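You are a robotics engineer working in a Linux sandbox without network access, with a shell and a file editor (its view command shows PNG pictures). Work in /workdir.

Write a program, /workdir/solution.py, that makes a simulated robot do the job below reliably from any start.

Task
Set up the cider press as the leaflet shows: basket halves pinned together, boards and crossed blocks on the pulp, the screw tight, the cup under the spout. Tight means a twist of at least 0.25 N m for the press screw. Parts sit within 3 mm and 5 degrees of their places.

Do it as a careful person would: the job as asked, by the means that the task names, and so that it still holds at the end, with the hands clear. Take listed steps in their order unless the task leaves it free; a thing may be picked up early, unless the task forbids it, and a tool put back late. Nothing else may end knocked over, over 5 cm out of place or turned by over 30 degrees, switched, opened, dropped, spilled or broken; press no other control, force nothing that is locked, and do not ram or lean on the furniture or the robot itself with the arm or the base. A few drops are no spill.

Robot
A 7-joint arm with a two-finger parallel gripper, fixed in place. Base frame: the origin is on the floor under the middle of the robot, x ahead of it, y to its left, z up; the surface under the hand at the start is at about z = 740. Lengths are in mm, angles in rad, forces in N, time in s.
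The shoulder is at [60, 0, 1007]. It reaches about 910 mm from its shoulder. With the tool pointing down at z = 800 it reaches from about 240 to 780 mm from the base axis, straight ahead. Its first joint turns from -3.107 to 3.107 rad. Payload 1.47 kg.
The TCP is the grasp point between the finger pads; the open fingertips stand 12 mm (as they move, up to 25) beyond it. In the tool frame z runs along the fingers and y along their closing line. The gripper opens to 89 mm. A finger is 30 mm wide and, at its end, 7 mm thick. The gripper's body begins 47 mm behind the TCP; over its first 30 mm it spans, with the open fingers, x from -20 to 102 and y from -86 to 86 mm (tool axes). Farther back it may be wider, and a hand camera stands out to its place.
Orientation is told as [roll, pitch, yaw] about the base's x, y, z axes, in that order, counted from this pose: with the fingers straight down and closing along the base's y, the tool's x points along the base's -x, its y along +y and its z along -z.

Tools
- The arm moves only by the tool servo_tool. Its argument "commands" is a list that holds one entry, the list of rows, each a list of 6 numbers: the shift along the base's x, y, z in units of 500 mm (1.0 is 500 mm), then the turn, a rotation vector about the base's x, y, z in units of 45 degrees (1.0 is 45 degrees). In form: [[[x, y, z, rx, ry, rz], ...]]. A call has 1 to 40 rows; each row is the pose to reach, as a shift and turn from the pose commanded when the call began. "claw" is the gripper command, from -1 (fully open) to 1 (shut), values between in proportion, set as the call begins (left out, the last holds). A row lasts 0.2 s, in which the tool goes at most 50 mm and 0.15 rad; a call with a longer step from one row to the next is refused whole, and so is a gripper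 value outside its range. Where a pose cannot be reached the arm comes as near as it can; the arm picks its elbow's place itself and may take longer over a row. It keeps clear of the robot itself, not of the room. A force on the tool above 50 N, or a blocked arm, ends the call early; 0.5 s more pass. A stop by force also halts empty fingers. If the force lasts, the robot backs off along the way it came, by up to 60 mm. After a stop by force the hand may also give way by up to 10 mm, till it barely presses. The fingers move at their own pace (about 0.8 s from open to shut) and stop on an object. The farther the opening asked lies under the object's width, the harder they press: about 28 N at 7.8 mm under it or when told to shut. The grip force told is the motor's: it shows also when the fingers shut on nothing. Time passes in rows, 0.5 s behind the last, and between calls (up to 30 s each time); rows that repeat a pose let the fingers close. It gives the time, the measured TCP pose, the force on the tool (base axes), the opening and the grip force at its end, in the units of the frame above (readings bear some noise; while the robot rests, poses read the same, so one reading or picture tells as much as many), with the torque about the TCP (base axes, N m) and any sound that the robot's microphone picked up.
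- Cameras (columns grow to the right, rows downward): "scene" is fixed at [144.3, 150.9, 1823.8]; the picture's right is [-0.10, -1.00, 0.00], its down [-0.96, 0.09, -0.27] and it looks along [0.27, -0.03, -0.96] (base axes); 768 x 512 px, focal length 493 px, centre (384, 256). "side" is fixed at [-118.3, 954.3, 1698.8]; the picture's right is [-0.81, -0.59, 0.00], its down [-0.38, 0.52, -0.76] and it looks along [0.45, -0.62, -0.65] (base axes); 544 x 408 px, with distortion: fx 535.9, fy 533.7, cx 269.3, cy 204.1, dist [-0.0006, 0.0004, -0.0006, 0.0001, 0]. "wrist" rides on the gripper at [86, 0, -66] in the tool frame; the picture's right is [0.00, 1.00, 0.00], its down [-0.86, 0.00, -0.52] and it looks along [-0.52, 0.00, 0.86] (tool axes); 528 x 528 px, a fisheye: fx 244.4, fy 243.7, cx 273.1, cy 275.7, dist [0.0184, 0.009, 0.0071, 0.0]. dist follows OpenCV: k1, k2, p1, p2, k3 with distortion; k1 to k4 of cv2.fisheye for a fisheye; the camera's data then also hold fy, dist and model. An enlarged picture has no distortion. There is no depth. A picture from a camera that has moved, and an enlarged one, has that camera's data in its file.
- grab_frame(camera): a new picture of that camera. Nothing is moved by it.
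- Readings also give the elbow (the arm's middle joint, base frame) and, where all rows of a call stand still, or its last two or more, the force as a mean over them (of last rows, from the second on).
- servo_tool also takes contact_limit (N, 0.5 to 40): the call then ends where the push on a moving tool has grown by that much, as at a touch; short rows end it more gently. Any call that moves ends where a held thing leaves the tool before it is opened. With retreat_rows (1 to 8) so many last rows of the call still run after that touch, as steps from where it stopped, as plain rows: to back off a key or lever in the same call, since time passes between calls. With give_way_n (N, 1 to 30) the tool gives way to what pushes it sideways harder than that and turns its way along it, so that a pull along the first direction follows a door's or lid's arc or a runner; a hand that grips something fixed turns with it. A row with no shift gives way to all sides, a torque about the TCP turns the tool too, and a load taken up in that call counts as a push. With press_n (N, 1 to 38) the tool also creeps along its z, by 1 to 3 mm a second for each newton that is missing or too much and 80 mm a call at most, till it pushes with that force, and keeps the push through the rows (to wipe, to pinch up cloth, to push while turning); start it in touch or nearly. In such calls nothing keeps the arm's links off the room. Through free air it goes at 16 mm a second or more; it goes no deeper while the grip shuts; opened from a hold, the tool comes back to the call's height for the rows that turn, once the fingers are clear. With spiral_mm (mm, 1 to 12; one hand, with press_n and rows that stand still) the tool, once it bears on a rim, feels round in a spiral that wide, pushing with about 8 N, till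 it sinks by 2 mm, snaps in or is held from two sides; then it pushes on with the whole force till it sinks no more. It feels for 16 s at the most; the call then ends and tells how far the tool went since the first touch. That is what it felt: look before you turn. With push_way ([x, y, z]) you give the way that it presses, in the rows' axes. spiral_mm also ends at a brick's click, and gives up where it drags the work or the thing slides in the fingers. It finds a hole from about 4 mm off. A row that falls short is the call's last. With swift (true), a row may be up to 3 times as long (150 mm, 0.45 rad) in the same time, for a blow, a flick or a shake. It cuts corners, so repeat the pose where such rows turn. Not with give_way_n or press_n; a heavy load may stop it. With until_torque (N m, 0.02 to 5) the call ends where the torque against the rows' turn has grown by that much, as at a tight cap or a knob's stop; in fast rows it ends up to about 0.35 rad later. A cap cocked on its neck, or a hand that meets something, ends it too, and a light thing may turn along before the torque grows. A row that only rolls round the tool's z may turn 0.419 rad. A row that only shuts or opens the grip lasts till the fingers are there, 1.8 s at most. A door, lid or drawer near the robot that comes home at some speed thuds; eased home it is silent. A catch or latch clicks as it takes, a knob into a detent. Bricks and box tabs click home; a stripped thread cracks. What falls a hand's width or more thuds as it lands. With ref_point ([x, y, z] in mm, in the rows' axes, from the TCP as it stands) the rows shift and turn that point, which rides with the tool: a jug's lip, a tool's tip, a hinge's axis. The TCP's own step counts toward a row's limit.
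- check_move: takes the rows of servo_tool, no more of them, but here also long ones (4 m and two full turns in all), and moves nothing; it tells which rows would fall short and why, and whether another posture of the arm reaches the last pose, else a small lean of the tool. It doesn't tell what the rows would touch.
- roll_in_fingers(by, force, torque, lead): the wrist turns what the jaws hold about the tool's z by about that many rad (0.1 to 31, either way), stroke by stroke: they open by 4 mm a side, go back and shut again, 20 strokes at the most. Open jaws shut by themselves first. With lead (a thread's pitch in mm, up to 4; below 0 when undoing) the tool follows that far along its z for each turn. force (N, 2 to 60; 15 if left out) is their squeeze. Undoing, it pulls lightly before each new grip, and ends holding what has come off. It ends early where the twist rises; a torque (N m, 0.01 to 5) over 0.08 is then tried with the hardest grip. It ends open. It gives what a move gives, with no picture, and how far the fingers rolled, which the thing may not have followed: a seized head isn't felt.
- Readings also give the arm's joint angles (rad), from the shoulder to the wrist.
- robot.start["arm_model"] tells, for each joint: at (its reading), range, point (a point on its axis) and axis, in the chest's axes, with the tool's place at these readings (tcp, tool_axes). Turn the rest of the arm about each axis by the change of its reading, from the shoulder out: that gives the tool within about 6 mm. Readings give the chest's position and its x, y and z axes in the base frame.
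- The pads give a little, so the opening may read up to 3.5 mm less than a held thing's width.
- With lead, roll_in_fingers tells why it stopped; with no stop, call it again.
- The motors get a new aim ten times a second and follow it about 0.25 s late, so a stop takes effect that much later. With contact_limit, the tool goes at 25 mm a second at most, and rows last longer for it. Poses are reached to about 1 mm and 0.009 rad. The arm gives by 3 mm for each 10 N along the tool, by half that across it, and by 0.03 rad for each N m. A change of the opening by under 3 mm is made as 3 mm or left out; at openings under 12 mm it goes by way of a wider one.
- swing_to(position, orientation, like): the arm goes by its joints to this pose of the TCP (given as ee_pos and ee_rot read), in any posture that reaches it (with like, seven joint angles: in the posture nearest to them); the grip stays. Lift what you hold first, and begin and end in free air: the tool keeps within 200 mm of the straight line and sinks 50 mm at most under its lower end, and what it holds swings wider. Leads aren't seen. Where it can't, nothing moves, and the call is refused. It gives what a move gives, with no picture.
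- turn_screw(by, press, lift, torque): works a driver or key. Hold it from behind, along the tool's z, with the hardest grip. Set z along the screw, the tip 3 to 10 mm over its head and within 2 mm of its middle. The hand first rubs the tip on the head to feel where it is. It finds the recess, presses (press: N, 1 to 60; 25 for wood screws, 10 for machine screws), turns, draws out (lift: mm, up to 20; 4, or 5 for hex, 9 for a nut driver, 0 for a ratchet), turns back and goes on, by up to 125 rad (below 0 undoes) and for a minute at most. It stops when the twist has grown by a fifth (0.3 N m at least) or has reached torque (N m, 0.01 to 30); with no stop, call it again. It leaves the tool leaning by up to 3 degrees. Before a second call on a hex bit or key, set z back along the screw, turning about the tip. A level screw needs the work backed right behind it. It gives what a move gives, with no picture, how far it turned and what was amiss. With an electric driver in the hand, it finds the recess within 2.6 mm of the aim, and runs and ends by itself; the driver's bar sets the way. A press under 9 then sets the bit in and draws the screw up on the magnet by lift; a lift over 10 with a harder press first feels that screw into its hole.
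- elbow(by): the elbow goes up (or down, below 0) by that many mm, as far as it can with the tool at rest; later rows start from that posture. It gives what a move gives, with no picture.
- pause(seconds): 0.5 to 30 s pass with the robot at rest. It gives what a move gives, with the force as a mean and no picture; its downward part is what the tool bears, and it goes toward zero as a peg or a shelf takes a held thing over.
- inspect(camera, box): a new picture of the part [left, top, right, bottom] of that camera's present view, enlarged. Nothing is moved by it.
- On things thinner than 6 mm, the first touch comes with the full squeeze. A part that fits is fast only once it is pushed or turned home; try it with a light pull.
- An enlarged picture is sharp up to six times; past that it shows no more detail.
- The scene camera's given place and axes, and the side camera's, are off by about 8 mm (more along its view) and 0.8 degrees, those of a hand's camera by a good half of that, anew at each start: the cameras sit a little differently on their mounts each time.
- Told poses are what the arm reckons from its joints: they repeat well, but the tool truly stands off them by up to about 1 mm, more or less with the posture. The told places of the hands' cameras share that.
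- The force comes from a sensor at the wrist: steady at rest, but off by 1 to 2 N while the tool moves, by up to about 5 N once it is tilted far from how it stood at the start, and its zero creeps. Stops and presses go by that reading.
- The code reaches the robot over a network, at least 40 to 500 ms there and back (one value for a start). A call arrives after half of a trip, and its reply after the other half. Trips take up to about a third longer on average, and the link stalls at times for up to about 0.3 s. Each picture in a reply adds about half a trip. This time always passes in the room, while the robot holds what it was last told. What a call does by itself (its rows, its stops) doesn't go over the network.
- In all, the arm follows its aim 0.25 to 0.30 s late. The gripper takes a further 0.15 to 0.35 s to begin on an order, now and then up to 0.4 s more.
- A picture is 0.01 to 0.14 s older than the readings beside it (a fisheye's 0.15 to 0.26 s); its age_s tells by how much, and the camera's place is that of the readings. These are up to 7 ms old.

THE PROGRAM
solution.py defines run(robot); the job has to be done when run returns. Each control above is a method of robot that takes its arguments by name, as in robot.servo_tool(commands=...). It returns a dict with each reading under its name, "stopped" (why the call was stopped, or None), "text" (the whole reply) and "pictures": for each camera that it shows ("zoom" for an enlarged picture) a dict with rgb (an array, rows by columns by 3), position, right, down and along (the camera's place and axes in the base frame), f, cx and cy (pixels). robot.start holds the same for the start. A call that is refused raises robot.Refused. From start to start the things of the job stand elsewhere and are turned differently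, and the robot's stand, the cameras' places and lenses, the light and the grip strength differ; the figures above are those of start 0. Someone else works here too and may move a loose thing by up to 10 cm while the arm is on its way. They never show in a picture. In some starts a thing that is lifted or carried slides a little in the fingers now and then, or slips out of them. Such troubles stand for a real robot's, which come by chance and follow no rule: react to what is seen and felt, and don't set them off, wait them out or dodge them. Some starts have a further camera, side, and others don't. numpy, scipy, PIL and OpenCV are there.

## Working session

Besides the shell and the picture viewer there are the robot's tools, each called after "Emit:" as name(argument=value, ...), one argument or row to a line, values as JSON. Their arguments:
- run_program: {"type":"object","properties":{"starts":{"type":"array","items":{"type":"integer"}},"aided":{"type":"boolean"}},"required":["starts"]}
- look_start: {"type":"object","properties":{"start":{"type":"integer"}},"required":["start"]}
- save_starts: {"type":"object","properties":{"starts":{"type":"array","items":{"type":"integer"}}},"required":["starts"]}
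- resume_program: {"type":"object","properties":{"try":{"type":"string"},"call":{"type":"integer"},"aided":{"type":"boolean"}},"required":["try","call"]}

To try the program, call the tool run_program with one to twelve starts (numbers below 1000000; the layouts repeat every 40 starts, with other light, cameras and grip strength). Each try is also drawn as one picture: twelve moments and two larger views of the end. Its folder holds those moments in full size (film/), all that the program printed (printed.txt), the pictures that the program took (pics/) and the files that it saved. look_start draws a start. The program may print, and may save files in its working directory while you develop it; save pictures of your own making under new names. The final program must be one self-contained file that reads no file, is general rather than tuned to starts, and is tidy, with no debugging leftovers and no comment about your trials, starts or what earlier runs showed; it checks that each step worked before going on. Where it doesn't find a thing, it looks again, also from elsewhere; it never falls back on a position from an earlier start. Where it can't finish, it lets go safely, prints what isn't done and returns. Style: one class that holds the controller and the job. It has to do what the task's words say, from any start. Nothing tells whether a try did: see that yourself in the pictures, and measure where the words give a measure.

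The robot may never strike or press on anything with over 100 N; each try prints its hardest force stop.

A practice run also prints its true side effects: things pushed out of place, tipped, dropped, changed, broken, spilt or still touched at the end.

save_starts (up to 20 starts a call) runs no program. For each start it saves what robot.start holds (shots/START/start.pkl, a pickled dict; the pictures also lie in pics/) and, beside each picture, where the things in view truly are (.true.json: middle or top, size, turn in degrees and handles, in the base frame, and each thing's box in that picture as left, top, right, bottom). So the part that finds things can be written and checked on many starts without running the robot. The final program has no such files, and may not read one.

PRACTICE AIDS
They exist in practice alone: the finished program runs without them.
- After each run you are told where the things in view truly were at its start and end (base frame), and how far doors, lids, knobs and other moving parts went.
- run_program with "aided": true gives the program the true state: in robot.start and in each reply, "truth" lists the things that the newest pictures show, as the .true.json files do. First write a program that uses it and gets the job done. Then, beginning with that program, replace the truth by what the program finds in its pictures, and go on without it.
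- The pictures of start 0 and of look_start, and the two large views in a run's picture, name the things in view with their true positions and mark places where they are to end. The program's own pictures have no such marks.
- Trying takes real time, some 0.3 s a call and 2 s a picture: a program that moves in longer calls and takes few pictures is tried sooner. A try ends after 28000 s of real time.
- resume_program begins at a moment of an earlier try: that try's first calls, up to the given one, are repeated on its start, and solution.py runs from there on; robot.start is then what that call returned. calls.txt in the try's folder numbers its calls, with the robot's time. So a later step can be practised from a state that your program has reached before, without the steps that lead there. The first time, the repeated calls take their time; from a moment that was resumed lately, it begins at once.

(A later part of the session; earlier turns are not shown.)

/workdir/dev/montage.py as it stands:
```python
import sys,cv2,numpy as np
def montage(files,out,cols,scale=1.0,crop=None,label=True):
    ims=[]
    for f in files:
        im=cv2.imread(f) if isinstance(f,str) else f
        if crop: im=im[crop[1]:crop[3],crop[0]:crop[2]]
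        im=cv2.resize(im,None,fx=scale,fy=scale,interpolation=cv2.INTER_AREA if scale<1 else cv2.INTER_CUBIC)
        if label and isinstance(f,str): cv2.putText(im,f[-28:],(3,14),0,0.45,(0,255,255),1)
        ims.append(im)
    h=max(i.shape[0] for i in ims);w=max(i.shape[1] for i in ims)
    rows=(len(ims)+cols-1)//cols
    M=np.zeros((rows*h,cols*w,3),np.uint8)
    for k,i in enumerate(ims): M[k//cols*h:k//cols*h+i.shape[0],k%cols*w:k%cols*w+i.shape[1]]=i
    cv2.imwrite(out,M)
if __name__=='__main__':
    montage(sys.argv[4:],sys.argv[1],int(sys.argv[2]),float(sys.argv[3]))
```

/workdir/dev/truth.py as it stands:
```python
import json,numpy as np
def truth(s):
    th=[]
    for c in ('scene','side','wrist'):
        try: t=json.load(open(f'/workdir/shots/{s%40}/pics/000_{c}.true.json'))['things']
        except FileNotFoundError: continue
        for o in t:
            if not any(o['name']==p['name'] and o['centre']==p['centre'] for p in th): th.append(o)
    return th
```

View /tmp/m1.png

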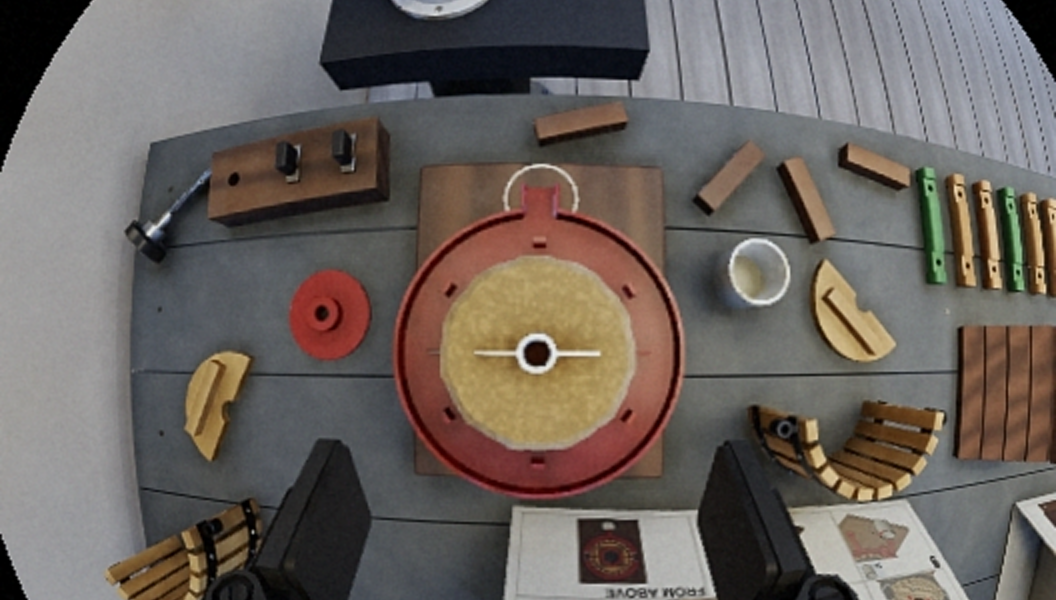

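```bash
cd /workdir && ls -la . src dev && wc src/* dev/*.py
```

```text
.:
total 44
drwxr-xr-x  8 agent agent 4096 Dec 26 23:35 .
drwxr-xr-x 22 root  root  4096 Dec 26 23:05 ..
drwxr-xr-x  2 agent agent 4096 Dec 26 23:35 dev
drwxr-xr-x  2 agent agent 4096 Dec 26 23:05 pics
drwxr-xr-x  6 agent agent 4096 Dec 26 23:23 runs
drwxr-xr-x 42 agent agent 4096 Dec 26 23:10 shots
-rw-r--r--  1 agent agent 4344 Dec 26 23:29 solution.py
drwxr-xr-x  2 agent agent 4096 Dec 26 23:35 src
drwxr-xr-x  3 agent agent 4096 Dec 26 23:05 start0

dev:
total 44
drwxr-xr-x 2 agent agent 4096 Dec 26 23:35 .
drwxr-xr-x 8 agent agent 4096 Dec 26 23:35 ..
-rw-r--r-- 1 agent agent 3908 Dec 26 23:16 base0.py
-rw-r--r-- 1 agent agent 1828 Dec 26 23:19 cam.py
-rw-r--r-- 1 agent agent  176 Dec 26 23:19 fix0.npy
-rw-r--r-- 1 agent agent 1352 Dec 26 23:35 lib.py
-rw-r--r-- 1 agent agent 5136 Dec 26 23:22 meas.py
-rw-r--r-- 1 agent agent  812 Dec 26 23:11 montage.py
-rw-r--r-- 1 agent agent  737 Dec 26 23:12 stats.py
-rw-r--r-- 1 agent agent  354 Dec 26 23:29 truth.py

src:
total 40
drwxr-xr-x 2 agent agent  4096 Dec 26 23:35 .
drwxr-xr-x 8 agent agent  4096 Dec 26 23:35 ..
-rw-r--r-- 1 agent agent  1918 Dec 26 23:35 1_geo.py
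-rw-r--r-- 1 agent agent 11192 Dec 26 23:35 2_shapes.py
-rw-r--r-- 1 agent agent 13486 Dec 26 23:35 3_vision.py
   72   261  1918 src/1_geo.py
  228  1549 11192 src/2_shapes.py
  254  1706 13486 src/3_vision.py
   70   202  3908 dev/base0.py
   33    84  1828 dev/cam.py
   19    63  1352 dev/lib.py
   74   180  5136 dev/meas.py
   16    50   812 dev/montage.py
   12    59   737 dev/stats.py
    9    32   354 dev/truth.py
  787  4186 40723 total
```

```bash
cd /workdir && cat src/1_geo.py src/2_shapes.py
```

```text
"""Sets up the cider press: basket halves, pins, boards, crossed blocks, thrust disc, screw, cup.

Every thing is found by fitting a model of its edges to pictures of the hand camera. Poses are
4 x 4 matrices in the base frame, lengths are in mm and angles in rad.
"""
from functools import lru_cache
from itertools import product
from types import SimpleNamespace as Record

import cv2
import numpy as np
from numpy import pi, radians
from numpy.linalg import inv, norm
from scipy.ndimage import maximum_filter, maximum_filter1d
from scipy.spatial import ConvexHull
from scipy.spatial.transform import Rotation

BENCH_Z = 740.0
X, Y, Z = np.eye(3)


# ---------------------------------------------------------------- poses

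def pose_of(rotation, position=(0, 0, 0)):
    pose = np.eye(4)
    pose[:3, :3], pose[:3, 3] = rotation, position
    return pose


def shift(x=0.0, y=0.0, z=0.0):
    return pose_of(np.eye(3), (x, y, z))


def turn(vector):
    return pose_of(Rotation.from_rotvec(vector).as_matrix())


def twist(six):
    """The pose that a shift (first three) and a rotation vector (last three) lead to."""
    return shift(*six[:3]) @ turn(six[3:])


def untwist(pose):
    return np.r_[pose[:3, 3], Rotation.from_matrix(pose[:3, :3]).as_rotvec()]


def apply(pose, points):
    return np.asarray(points, float) @ pose[:3, :3].T + pose[:3, 3]


def between(a, b, share):
    """The pose that lies that share of the way from a to b."""
    return a @ twist(share * untwist(inv(a) @ b))


def apart(a, b):
    """Distance and angle between two poses."""
    six = untwist(inv(a) @ b)
    return norm(six[:3]), norm(six[3:])


def unit(vectors):
    return vectors / (norm(vectors, axis=-1, keepdims=True) + 1e-12)


def ramp(value, zero, one):
    return np.clip((value - zero) / (one - zero), 0, 1)


TOOL_DOWN = turn(pi * Y)
CAMERA_MOUNT = shift(86.48, 0, -67.16) @ turn(-0.5435 * Y) @ turn(pi / 2 * Z)


# ---------------------------------------------------------------- models of the things
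# A shape has edges (point, direction, change of colour from left to right), convex solids,
# round shafts (their outline depends on the view) and skin (point, colour).

WOOD, RED, BLACK, PALE, NOT_WOOD = range(5)
ANY, DARKER, BRIGHTER = (0, 0, 0), (-0.6, -0.6, -0.6), (0.6, 0.6, 0.6)
LESS_RED, LESS_WARM = (-1, 1, 0), (-1, 0, 1)


def shape(edges=(), solids=(), shafts=(), skin=()):
    return Record(edges=np.reshape(edges, (-1, 9)), solids=list(solids),
                  shafts=np.reshape(shafts, (-1, 7)), skin=np.reshape(skin, (-1, 4)))


def joined(*shapes):
    return shape(np.vstack([s.edges for s in shapes]), [b for s in shapes for b in s.solids],
                 np.vstack([s.shafts for s in shapes]), np.vstack([s.skin for s in shapes]))


def moved(pose, form):
    rotation, e, s = pose[:3, :3], form.edges, form.shafts
    return shape(np.c_[apply(pose, e[:, :3]), e[:, 3:6] @ rotation.T, e[:, 6:]],
                 [planes @ inv(pose) for planes in form.solids],
                 np.c_[apply(pose, s[:, :3]), apply(pose, s[:, 3:6]), s[:, 6]],
                 np.c_[apply(pose, form.skin[:, :3]), form.skin[:, 3]])


def stroke(a, b, change=ANY, step=3.0):
    a, b = np.array(a, float), np.array(b, float)
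    count = max(2, int(norm(b - a) / step))
    points = a + np.linspace(0, 1, count + 2)[1:-1, None] * (b - a)
    return shape(np.c_[points, np.tile(np.r_[unit(b - a), change], (count, 1))])


def rim(radius, count, start=0.0, end=2 * pi):
    angles = start + (end - start) * (np.arange(count) + 0.5) / count
    return radius * np.c_[np.cos(angles), np.sin(angles)]


def arc(radius, z, change=ANY, start=0.0, end=2 * pi):
    count = int(np.clip(radius * (end - start) / 3, 14, 90))
    x, y = rim(1, count, start, end).T
    return shape(np.c_[radius * x, radius * y, z + 0 * x, -y, x, 0 * x, np.tile(change, (count, 1))])


def oblong(x0, x1, y0, y1):
    return np.array([[x0, y0], [x1, y0], [x1, y1], [x0, y1]], float)


def paint(outline, z, colour):
    return shape(skin=[[x, y, z, colour] for x, y in outline])


def hull(points):
    """The convex solid around the points, as planes that are negative inside."""
    return shape(solids=[np.unique(ConvexHull(points).equations.round(6), axis=0)])


def solid(outline, z0, z1):
    return hull([[x, y, z] for x, y in outline for z in (z0, z1)])


def box(x0, x1, y0, y1, z0, z1, colour=None, step=3.0):
    corners = oblong(x0, x1, y0, y1)
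    pieces = [solid(corners, z0, z1)]
    for a, b in zip(corners, np.roll(corners, -1, axis=0)):
        pieces += [stroke([*a, z], [*b, z], step=step) for z in (z0, z1)]
        pieces.append(stroke([*a, z0], [*a, z1], step=2 * step))
    if colour is not None:
        low, size = np.array([x0, y0, z0]), np.array([x1 - x0, y1 - y0, z1 - z0])
        shares = [np.r_[0, np.linspace(0, 1, int(np.clip(s / 12, 1, 6)) + 2)[1:-1], 1] for s in size]
        pieces.append(shape(skin=[[*(low + size * p), colour] for p in product(*shares)
                                  if np.isin(p, (0, 1)).sum() == 1]))
    return joined(*pieces)


def drum(radius, z0, z1):
    return joined(solid(rim(radius, 20), z0, z1), arc(radius, z0), arc(radius, z1),
                  shape(shafts=[0, 0, z0, 0, 0, z1, radius]))


def around(form, angles):
    return joined(*[moved(turn(a * Z), form) for a in angles])


def stand_shape():
    """Origin on the bench under the nut, x toward the spout."""
    base = oblong(-109, 169, -109, 109)
    fin = joined(stroke([0.9, 12, 169], [0.9, 34, 169], DARKER), stroke([-0.9, 34, 169], [-0.9, 12, 169], DARKER))
    return joined(
        *[stroke([*a, 15], [*b, 15], LESS_WARM, 12) for a, b in zip(base, np.roll(base, -1, axis=0))],
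        solid(oblong(-110, 170, -110, 110), 0, 15), paint(oblong(110, 155, -80, 80), 15, WOOD),
        moved(shift(135), joined(arc(32, 17, DARKER), arc(29.7, 17, BRIGHTER), paint(rim(31, 12), 17, PALE))),
        arc(102, 96.5, LESS_RED, 0.2, 2 * pi - 0.2), arc(98.6, 96.5, BRIGHTER, 0.2, 2 * pi - 0.2),
        solid(rim(102, 24), 74, 80), paint(rim(88, 24), 80, RED),
        around(solid(oblong(99, 101.5, -13, 13), 80, 96), np.arange(1, 24) * pi / 12),
        solid(oblong(100, 122, -13, 13), 77, 91), paint(oblong(106, 116, -5, 5), 91, RED),
        stroke([104, -12, 91], [122, -12, 91]), stroke([104, 12, 91], [122, 12, 91]),
        around(solid(oblong(80, 112, -12, 12), 15, 74), radians([45, 135, 225, 315])),
        solid(rim(59, 20), 80, 160), paint(rim(42, 10), 160, WOOD),
        arc(10.5, 169, DARKER), arc(7.1, 169, BRIGHTER), around(fin, (0, pi)))


def basket_shape():
    """Origin under the axis of the whole basket, x toward the middle of this half."""
    staves = around(box(62.2, 71.9, -7.7, 7.7, 0, 109.3, WOOD, 4), (np.arange(10) - 4.5) * STAVE_PITCH)
    eye = joined(drum(6.7, 84.5, 98), arc(3.8, 98, BRIGHTER), paint(rim(5, 3), 98, BLACK))
    return joined(staves, moved(shift(12, 83), eye), moved(shift(12, -83), eye))


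def pin_shape():
    """Origin under the middle of the plate, y along the plate."""
    prong = joined(solid(rim(3, 8), -26, 0), shape(shafts=[0, 0, -22, 0, 0, 0, 3]))
    return joined(box(-5.5, 5.5, -18, 18, 0, 4, step=2), box(-5.5, 5.5, -12.6, 12.6, 4, 29, BLACK, 2),
                  moved(shift(0, 12), prong), moved(shift(0, -12), prong))


def rack_shape():
    return joined(box(-90, 90, -35, 35, 0, 40, WOOD, 7), moved(shift(60), arc(6.8, 40, BRIGHTER)),
                  shape(skin=[60, 0, 40, BLACK]), paint(oblong(-102, 102, -47, 47), 0, NOT_WOOD))


def board_shape():
    """Origin under the press's axis, x toward the round edge."""
    reach = np.arccos(2 / 59.7)
    edges = [piece for z in (0, 12.3) for piece in
             (arc(59.7, z, ANY, -reach, reach), stroke([2, 13, z], [2, 59, z]), stroke([2, -59, z], [2, -13, z]))]
    outline = np.vstack([rim(59.7, 16, -reach, reach), [[2, 59.6], [2, -59.6]]])
    return joined(*edges, arc(11.7, 12.3, ANY, -1.3, 1.3), solid(outline, 0, 12.3),
                  box(23.2, 36.8, -39.8, 39.8, 12.3, 26.2, WOOD), paint(rim(52, 10, -1.4, 1.4), 12.3, WOOD),
                  paint(oblong(10, 14, -30, 30), 12.3, WOOD), paint(rim(68, 8, -1.5, 1.5), 0, NOT_WOOD),
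                  paint(oblong(-8, -6, -30, 30), 0, NOT_WOOD))


def block_shape():
    return joined(box(-10.7, 10.7, -41.8, 41.8, 0, 20, WOOD),
                  paint(np.vstack([oblong(-18, 18, -20, 20), oblong(-4, 4, -50, 50)]), 0, NOT_WOOD))


def disc_shape():
    return joined(drum(41.5, 0, 6), drum(15.8, 6, 18), arc(7.1, 18, BRIGHTER), paint(rim(30, 12), 6, RED),
                  paint(rim(11.5, 4), 18, RED), paint(rim(50, 10), 0, NOT_WOOD))


def cup_shape():
    return joined(solid(rim(27.9, 20), 0, 52), arc(27.9, 0), arc(27.9, 52.3, DARKER), arc(24.8, 52.3, BRIGHTER),
                  shape(shafts=[0, 0, 0, 0, 0, 52, 27.9]), paint(rim(26.4, 12), 52.3, PALE))


def screw_shape():
    """Origin at the tip, z toward the knob, x toward a lobe."""
    angles = np.linspace(0, 2 * pi, 61)
    lobes = (24.5 + 2.5 * np.cos(6 * angles))[:, None] * np.c_[np.cos(angles), np.sin(angles)]
    outline = [shape([*(a + b) / 2, z, *unit(b - a), 0, *ANY]) for z in (108, 122) for a, b in zip(lobes, lobes[1:])]
    return joined(*outline, solid(lobes[:60:10] * 0.98, 107, 123), drum(12, 95, 107), solid(rim(5.8, 10), 0, 95),
                  shape(shafts=[[0, 0, 4, 0, 0, 50, 5.8], [0, 0, 50, 0, 0, 95, 5.8]]), arc(4, 0),
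                  paint(rim(15, 6), 123, BLACK), paint(lobes[:60:5], 115, BLACK))


def bench_shape():
    """Origin at the front corner by the wall, x away from the robot, y along the front edge."""
    seams = [stroke([x + side, 500 + 480 * side, 0], [x + side, 500 - 480 * side, 0], BRIGHTER, 30)
             for x in (135, 270, 405, 541) for side in (-1.0, 1.0)]
    return joined(*seams, stroke([0, 1000, 0], [0, 0, 0], ANY, 14), stroke([0, 0, 0], [670, 0, 0], BRIGHTER, 10))


def leaflet_shape():
    """Origin under the right end of the printed face's foot, x away from the reader."""
    face = joined(stroke([0, 0, 0], [300, 0, 0], DARKER, 8), stroke([0, 420, 0], [0, 0, 0], DARKER, 8),
                  stroke([300, 420, 0], [0, 420, 0], DARKER, 16),
                  paint([(x, y) for x in (5, 60, 120) for y in (5, 415)] + [(5, 100), (5, 210), (5, 320)], 0, PALE))
    return joined(moved(turn(-pi / 3 * Y), face),
                  hull([[x, y, z] for x, z in ((0, 0), (154, 266), (230, 0)) for y in (0, 420)]))


def fingertip(gap):
    """How far the fingertips stand beyond the TCP at that opening."""
    return np.sqrt(55 ** 2 - (gap / 2 - 8.93) ** 2) - 30.04


@lru_cache(maxsize=None)
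def hand_shape(gap):
    """Solids of the hand at that opening, with points on them, in the tool frame."""
    tip, half = fingertip(gap), gap / 2
    finger = [(-15, 15, half, half + 7, tip - 11, tip, 5), (-15, 15, half, half + 11, tip - 40, tip - 11, 7),
              (-13, 13, half + 2, half + 20, tip - 52, tip - 40, 9), (-13, 13, half + 2, half + 34, -60, tip - 52, 10),
              (-13, 13, 30, 51 + 0.4 * gap, -100, -50, 14)]
    boxes = finger + [(x0, x1, -y1, -y0, z0, z1, step) for x0, x1, y0, y1, z0, z1, step in finger]
    boxes += [(-21, 21, -47, 47, -80, -47, 12), (-39, 39, -50, 50, -150, -80, 17), (-58, -39, -22, 22, -140, -95, 17),
              (70, 104, -16, 16, -92, -60, 12), (39, 80, -6, 6, -135, -85, 14)]
    hand = joined(*[solid(oblong(*b[:4]), *b[4:6]) for b in boxes])
    points = []
    for *sides, step in boxes:
        low, high = np.reshape(sides, (3, 2)).T
        grid = np.array(list(product(*[np.linspace(a, b, int((b - a) / step) + 2) for a, b in zip(low, high)])))
        points.append(grid[(np.isclose(grid, low) | np.isclose(grid, high)).any(axis=1)])
    hand.points = np.vstack(points)
    return hand


def depth_outside(points, solids):
    """How far each point lies outside the nearest solid, at least; negative inside."""
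    starts = np.cumsum([0] + [len(s) for s in solids[:-1]])
    planes = np.vstack(solids).astype(np.float32)
    heights = planes[:, :3] @ points.T.astype(np.float32) + planes[:, 3:]
    return np.maximum.reduceat(heights, starts).min(axis=0)


def hidden(points, eye, solids):
    """Which points the solids hide from the eye."""
    if not solids or not len(points):
        return np.zeros(len(points), bool)
    starts = np.cumsum([0] + [len(s) for s in solids[:-1]])
    planes = np.vstack(solids)
    here = planes[:, :3] @ points.T + planes[:, 3:] + 0.4
    rise = (planes[:, :3] @ eye + planes[:, 3] + 0.4)[:, None] - here + 1e-9
    crossing = -here / rise
    enters = np.maximum.reduceat(np.where(rise < 0, crossing, 0), starts)
    leaves = np.minimum.reduceat(np.where(rise < 0, 1, crossing), starts)
    return (np.maximum(enters, 0) < np.minimum(leaves, 1)).any(axis=0)


STAVE_PITCH = radians(17.66)
SHAPES = {"stand": stand_shape(), "basket half": basket_shape(), "pin": pin_shape(), "rack": rack_shape(),
          "board": board_shape(), "block": block_shape(), "disc": disc_shape(), "cup": cup_shape(),
          "screw": screw_shape(), "bench": bench_shape(), "leaflet": leaflet_shape()}
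```

```bash
cd /workdir && cat src/3_vision.py dev/lib.py /tmp/a.py
```

```text
# ---------------------------------------------------------------- seeing

ON_SURFACE = np.array([30, 30, 0.3, 0.002, 0.002, 0.5])
IN_FINGERS = np.array([10, 0.3, 10, 0.01, 0.3, 0.01])


def view_of(picture, correction=np.eye(4)):
    axes = Rotation.from_matrix(np.array([picture[k] for k in ("right", "down", "along")]).T).as_matrix()
    told = pose_of(axes, picture["position"])
    rgb = picture["rgb"].astype(np.float32)
    logs = np.log(cv2.GaussianBlur(rgb, (0, 0), 0.7) + 5)
    tones = np.dstack([logs[..., 1], logs[..., 0] - logs[..., 2], logs[..., 0] - logs[..., 1]])
    return Record(told=told, pose=told @ correction, focal=np.array([picture["f"], picture.get("fy", picture["f"])]),
                  centre=np.array([picture["cx"], picture["cy"]]), size=np.array(rgb.shape[1::-1]),
                  fisheye=picture["dist"] if picture.get("model") == "fisheye" else None,
                  image=np.sqrt(rgb + 10), blurred={}, tones=tones, grey=grey_of(tones), hand=[])


def grey_of(tones):
    """Brightness, warmth and redness of the plain grey things in a picture."""
    flat = tones[::4, ::4].reshape(-1, 3)
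    flat = flat[(flat[:, 0] > 3.8) & (flat[:, 0] < 5.05) & (flat[:, 1] < 0.15) & (flat[:, 1] > -0.45)]
    return np.median(flat, axis=0) if len(flat) > 200 else np.array([4.6, -0.08, -0.03])


def project(view, points):
    local = (points - view.pose[:3, 3]) @ view.pose[:3, :3]
    if view.fisheye is None:
        return local[..., :2] / np.maximum(local[..., 2:], 1e-3) * view.focal + view.centre
    angle = np.arctan2(norm(local[..., :2], axis=-1), local[..., 2])
    radius = angle * np.polyval([*view.fisheye[::-1], 1], angle ** 2)
    return unit(local[..., :2]) * radius[..., None] * view.focal + view.centre


def in_picture(view, pixels):
    inside = ((pixels > 3) & (pixels < view.size - 4)).all(axis=-1)
    return inside if view.fisheye is None else inside & (norm(pixels - view.centre, axis=-1) < 1.1 * view.focal[0])


def sample(image, pixels):
    pixels = np.clip(pixels, -9, 9999).astype(np.float32)
    return cv2.remap(image, pixels[..., 0], pixels[..., 1], cv2.INTER_LINEAR, borderMode=cv2.BORDER_REPLICATE)


def blurred(view, step):
    """The picture, smoothed for sampling at steps of so many pixels."""
    level = max(1, round(step / 0.6))
    if level not in view.blurred:
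        view.blurred[level] = cv2.GaussianBlur(view.image, (0, 0), 0.3 + 0.5 * level)
    return view.blurred[level]


def colours(view, pixels):
    """How well the pixels match each colour class, from 0 to 1."""
    bright, warm, red = np.moveaxis(sample(view.tones, pixels) - view.grey.astype(np.float32), -1, 0)
    warm = ramp(warm, 0.17, 0.33)
    wood = warm * ramp(red, 0.75, 0.55)
    return np.stack([wood, ramp(red, 0.3, 0.55), ramp(bright, -0.05, -0.35) * (1 - warm / 2),
                     ramp(bright, 0.1, 0.35), 1 - warm])


def outline_of(form, eye):
    """The shape's edges, with the flanks of its round shafts as seen from the eye."""
    pieces = [form.edges]
    for *ends, radius in form.shafts:
        a, b = np.reshape(ends, (2, 3))
        axis = unit(b - a)
        toward = (eye - a) - ((eye - a) @ axis) * axis
        lean = min(radius / norm(toward), 0.99)
        for side in (-1, 1):
            offset = radius * (lean * unit(toward) + side * np.sqrt(1 - lean ** 2) * np.cross(axis, unit(toward)))
            pieces.append(stroke(a + offset, b + offset).edges)
    return np.vstack(pieces)


def visible_edges(view, form, pose, others):
    """The edges that this view can show, in the shape's own frame."""
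    eye = view.pose[:3, 3]
    own_eye = apply(inv(pose), eye)
    edges = outline_of(form, own_eye)
    edges = edges[norm(np.cross(edges[:, 3:6], unit(own_eye - edges[:, :3])), axis=1) > 0.2]
    edges = edges[in_picture(view, project(view, apply(pose, edges[:, :3])))]
    edges = edges[~hidden(edges[:, :3], own_eye, form.solids)]
    return edges[~hidden(apply(pose, edges[:, :3]), eye, view.hand + others)]


def scan(view, edges, pose, reach):
    """Measures the contrast in the picture across each edge, out to the reach on either side."""
    points = apply(pose, edges[:, :3])
    pixels = project(view, points)
    slopes = (project(view, points[:, None] + 0.1 * np.eye(3)) - pixels[:, None]) / 0.1
    along = unit(np.einsum("nk,nkj->nj", edges[:, 3:6] @ pose[:3, :3].T, slopes))
    across = along[:, ::-1] * [-1, 1]
    normals = np.einsum("nkj,nj->nk", slopes, across)
    scale = norm(normals, axis=1)
    pixel = 1 / np.median(scale)
    step = max(pixel / 2, reach / 50, 0.12)
    count = max(int(reach / step), 4)
    offsets = step * np.arange(-count - 1, count + 2)
    line = pixels[:, None] + (offsets * scale[:, None])[..., None] * across[:, None]
    image = blurred(view, step / pixel)
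    profile = sum(sample(image, line + k * step / pixel * along[:, None]) for k in (-3, 0, 3)) / 3
    change = profile[:, 2:] - profile[:, :-2]
    wanted = np.maximum(np.einsum("nkc,nc->nk", change, edges[:, 6:]), 0)
    contrast = np.where(edges[:, 6:].any(axis=1)[:, None], wanted, norm(change, axis=2))
    return Record(points=points, normals=unit(normals), offsets=offsets[1:-1], step=step, contrast=contrast)


def nearest_edges(scanned):
    """The offset of the likeliest edge in each scan, and the weight that it deserves."""
    contrast, offsets = scanned.contrast, scanned.offsets
    middle = contrast[:, 1:-1]
    peaks = middle * ((middle >= contrast[:, 2:]) & (middle >= contrast[:, :-2]))
    best = (np.sqrt(peaks) * np.exp(-(offsets[1:-1] / offsets[-1]) ** 2)).argmax(axis=1)
    rows = np.arange(len(best))
    left, top, right = (contrast[rows, best + k] for k in range(3))
    fine = np.clip((left - right) / np.minimum(left - 2 * top + right, -1e-6), -1, 1) * scanned.step / 2
    return offsets[best + 1] + fine, ramp(peaks[rows, best], 0.1, 0.45)


def leverage(scanned, frame):
    """How each edge moves across itself when its shape is twisted in that frame."""
    normals = scanned.normals @ frame[:3, :3]
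    return np.c_[normals, np.cross(apply(inv(frame), scanned.points), normals)]


def solve(rows, offsets, weights, play, drift, tolerance):
    """Robust least squares; play holds each unknown near zero, counted from the drift so far."""
    step = np.zeros(len(play))
    for _ in range(6):
        trust = weights / (1 + ((offsets - rows @ step) / tolerance) ** 2)
        step = np.linalg.solve(rows.T @ (rows * trust[:, None]) + np.diag(1 / play ** 2),
                               rows.T @ (trust * offsets) - drift / play ** 2)
    return step


def best_twist(scans, frame, play, reach):
    """Tries a grid of twists along the three loosest directions for the best match of edges."""
    rows = [leverage(s, frame) for s in scans]
    lever = np.sqrt((np.vstack(rows) ** 2).mean(axis=0)) + 1e-6
    span = np.minimum(2 * play, reach * np.r_[1, 1, 1, 0.5 / lever[3:]])
    loose = np.argsort(-span * lever)[:3]
    grid = np.zeros((13 ** 3, 6))
    grid[:, loose] = np.array(list(product(np.linspace(-1, 1, 13), repeat=3))) * span[loose]
    merit = 0
    for scanned, row in zip(scans, rows):
        strength = scanned.contrast / (scanned.contrast + 0.35)
        strength = maximum_filter1d(strength, 2 * int(reach / 12 / scanned.step) + 1, axis=1)
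        columns = np.rint(grid @ row.T / scanned.step).astype(int) + strength.shape[1] // 2
        merit = merit + strength[np.arange(len(row)), np.clip(columns, 0, strength.shape[1] - 1)].sum(axis=1)
    return grid[np.argmax(merit * (1 - 0.02 * ((grid / span) ** 2).sum(axis=1)))]


def fit(form, pose, views, others=(), play=ON_SURFACE, reach=6.0, frame=None):
    """Moves a shape until its edges lie on those in the pictures.

    play tells how freely it may shift along and turn about the axes of frame (level and through
    its middle, if not given). The result's quality, from 0 to 1, tells how well edges and colours match.
    """
    others = list(others)
    if frame is None:
        frame = shift(*apply(pose, form.edges[:, :3].mean(axis=0)))
    start, drift = inv(frame) @ pose, np.zeros(6)
    for stage, width in enumerate((1.6 * reach, max(reach / 3, 1.5), max(reach / 6, 1.5), 1.2, 1.0)):
        if stage < 2:
            seen = [(view, visible_edges(view, form, pose, others)) for view in views]
            seen = [(view, edges) for view, edges in seen if len(edges)]
            if sum(len(edges) for _, edges in seen) < 16:
                return Record(pose=pose, quality=0.0, edges=0.0, colour=0.0, count=0)
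        scans = [scan(view, edges, pose, width) for view, edges in seen]
        if stage == 0:
            drift += best_twist(scans, frame, play, reach)
        else:
            offsets, weights = np.hstack([nearest_edges(s) for s in scans])
            rows = np.vstack([leverage(s, frame) for s in scans])
            tolerance = scans[0].offsets[-1] / 3
            drift += solve(rows, offsets, weights, play, drift, tolerance)
        pose = frame @ twist(drift) @ start
    edges = np.mean(weights * (np.abs(offsets) < 1.7 * tolerance))
    colour = colour_match(form, pose, views, others)
    return Record(pose=pose, quality=edges * colour, edges=edges, colour=colour, count=len(weights))


def colour_match(form, pose, views, others):
    """How well the visible skin of a shape has its colours, from 0 to 1."""
    placed, matches = moved(pose, form), []
    for view in views:
        skin = placed.skin[in_picture(view, project(view, placed.skin[:, :3]))]
        skin = skin[~hidden(skin[:, :3], view.pose[:3, 3], placed.solids + view.hand + others)]
        if len(skin):
            found = colours(view, project(view, skin[None, :, :3]))[:, 0]
            matches += zip(skin[:, 3] == NOT_WOOD, found[skin[:, 3].astype(int), np.arange(len(skin))])
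    own, halo = ([match for outer, match in matches if outer == wanted] for wanted in (False, True))
    return (np.mean(own) if own else 0.7) * (0.4 + 0.6 * np.mean(halo) if halo else 1.0)


def sightings(form, view, middle, half, period=2 * pi, cell=2.5, count=6):
    """Poses on the bench, in a square about the middle, where the shape's top matches the picture."""
    above = np.array([0, 0, 1e5])
    edges = outline_of(form, above)
    edges = edges[(np.abs(edges[:, 5]) < 0.7) & ~hidden(edges[:, :3] + [0, 0, 0.2], above, form.solids)]
    tops = np.lexsort((-edges[:, 2], *np.rint(edges[:, :2]).T))
    edges = edges[tops[np.r_[True, np.diff(np.rint(edges[tops, :2]), axis=0).any(axis=1)]]]
    edges = edges[np.random.default_rng(0).permutation(len(edges))[:110]]
    skin = form.skin[~hidden(form.skin[:, :3], above, form.solids)]
    radius = norm(np.vstack([edges[:, :2], skin[:, :2]]), axis=1).max()
    border, size = int(radius / cell) + 2, 2 * int(half / cell) + 1
    steps = cell * (np.arange(size + 2 * border) - border - size // 2)
    ground = np.dstack(np.meshgrid(middle[0] + steps, middle[1] + steps))
    pixel = norm(view.pose[:3, 3] - [*middle[:2], BENCH_Z]) / view.focal[0]
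    free = np.ones(view.size[::-1], np.float32)
    for corners in getattr(view, "hand_corners", []):
        cv2.fillConvexPoly(free, cv2.convexHull(project(view, corners).astype(np.int32)), 0)

    @lru_cache(maxsize=None)
    def layer(z):
        pixels = project(view, np.dstack([ground, np.full(ground.shape[:2], BENCH_Z + z)]))
        shown = (in_picture(view, pixels) * sample(free, pixels)).astype(np.float32)
        plan = sample(blurred(view, 0.5 * cell / pixel), pixels)
        return [cv2.Sobel(plan, cv2.CV_32F, *d) / 8 * shown[..., None] for d in ((1, 0), (0, 1))], \
            colours(view, pixels) * shown

    @lru_cache(maxsize=None)
    def strength(z, sector, change):
        (dx, dy), _ = layer(z)
        across, along = (np.sin(a) * dx - np.cos(a) * dy for a in (sector * pi / 8, (sector + 4) * pi / 8))
        contrast = across @ np.float32(change) if any(change) else norm(across, axis=2)
        contrast = np.maximum(contrast - 0.7 * norm(along, axis=2), 0)
        return cv2.blur(contrast / (contrast + 0.25), (2, 2)).astype(np.float32)

    def summed(maps, points):
        total = np.zeros((size, size), np.float32)
        for chart, (x, y) in zip(maps, np.rint(points[:, :2] / cell).astype(int) + border):
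            total += chart[y:y + size, x:x + size]
        return total / len(points)

    level = lambda z: 6 * round(z / 6)
    best, best_yaw = np.zeros((size, size), np.float32), np.zeros((size, size))
    for yaw in np.linspace(0, period, int(period * min(radius, 120) / cell / 1.5) + 1, endpoint=False):
        turned = moved(turn(yaw * Z), shape(edges, skin=skin))
        sectors = np.rint(np.arctan2(turned.edges[:, 4], turned.edges[:, 3]) * 8 / pi).astype(int)
        merit = summed([strength(level(e[2]), s % (16 if e[6:].any() else 8), tuple(e[6:]))
                        for e, s in zip(edges, sectors)], turned.edges)
        for group in (skin[:, 3] == NOT_WOOD, skin[:, 3] != NOT_WOOD):
            if group.any():
                merit *= 0.2 + summed([layer(level(z))[1][int(c)] for *_, z, c in skin[group]], turned.skin[group])
        best_yaw[merit > best] = yaw
        best = np.maximum(best, merit)
    rows, columns = np.nonzero((best == maximum_filter(best, int(20 / cell))) & (best > 0.4 * best.max()))
    order = np.argsort(-best[rows, columns])[:count]
    return [shift(*ground[r + border, c + border], BENCH_Z) @ turn(best_yaw[r, c] * Z)
            for r, c in zip(rows[order], columns[order])]

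import sys,pickle,time; sys.path.insert(0,'/workdir/dev')
for _f in ('1_geo','2_shapes','3_vision'): exec(compile(open(f'/workdir/src/{_f}.py').read(),_f,'exec'))
from truth import truth
from montage import montage
np.set_printoptions(precision=2,suppress=True,linewidth=200)
NAMES={'press stand':'stand','basket half':'basket half','pressing board':'board','pressing block':'block','thrust disc':'disc','locking pin':'pin','juice cup':'cup','press screw':'screw','pin rack':'rack'}
def true_pose(o):
    k=NAMES.get(o['name']); c=o['centre']; y=radians(o['yaw'])
    off={'stand':(-90,30,84.5),'basket half':(90,38.5,55),'board':(90,31,13),'block':(0,0,10),'disc':(0,0,9),'pin':(0,0,2),'cup':(0,0,26),'rack':(0,0,20),'screw':(0,0,61.5)}[k]
    return k,shift(*c)@turn((y+radians(off[0]))*Z)@shift(-off[1],0,-off[2])
def add_hand(v,gap):
    tool=v.told@inv(CAMERA_MOUNT); v.hand=moved(tool,hand_shape(round(gap))).solids
    return v
def draw(v,items,scale=1,rgb=None):
    im=np.clip(v.image**2-10,0,255).astype(np.uint8)[:,:,::-1]; im=cv2.resize(im,None,fx=scale,fy=scale,interpolation=cv2.INTER_CUBIC).copy()
    for form,pose,col,*oth in items:
        e=visible_edges(v,form,pose,oth[0] if oth else [])
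        for p in (project(v,apply(pose,e[:,:3]))+.5)*scale-.5: cv2.circle(im,(int(p[0]*16),int(p[1]*16)),8,col,-1,cv2.LINE_AA,4)
    return im
import sys; sys.path.insert(0,'dev'); from lib import *
L=pickle.load(open('runs/004_start0/log.pkl','rb')); fix=twist(np.array([3.27,.25,-6.47,.0007,.0034,.0031]))
print({k:(len(s.edges),len(s.solids),sum(map(len,s.solids)),len(s.skin)) for k,s in SHAPES.items()},len(hand_shape(30).points))
v=add_hand(view_of(L[2][4],fix),89); items=[]
for k,per,cell in (('stand',2*pi,4),('bench',2*pi,6),('leaflet',2*pi,5),('basket half',2*pi,2.5),('board',2*pi,2.5),('block',pi,2.5),('disc',1e-3,2.5),('cup',1e-3,2.5),('rack',2*pi,3)):
    t=time.time(); c=sightings(SHAPES[k],v,[450,100],500,per,cell); t1=time.time()-t
    F=[fit(SHAPES[k],p,[v],reach=8) for p in c]; F.sort(key=lambda f:-f.quality)
    print(k,round(t1,1),round(time.time()-t-t1,1),[(f.pose[:2,3].round().tolist(),round(float(f.edges),2),round(float(f.colour),2)) for f in F])
    items+=[(SHAPES[k],f.pose,(0,255,0)) for f in F[:{'block':4,'board':2,'basket half':2}.get(k,1)]]
cv2.imwrite('/tmp/m1.png',draw(v,items,2)[200:800])
```

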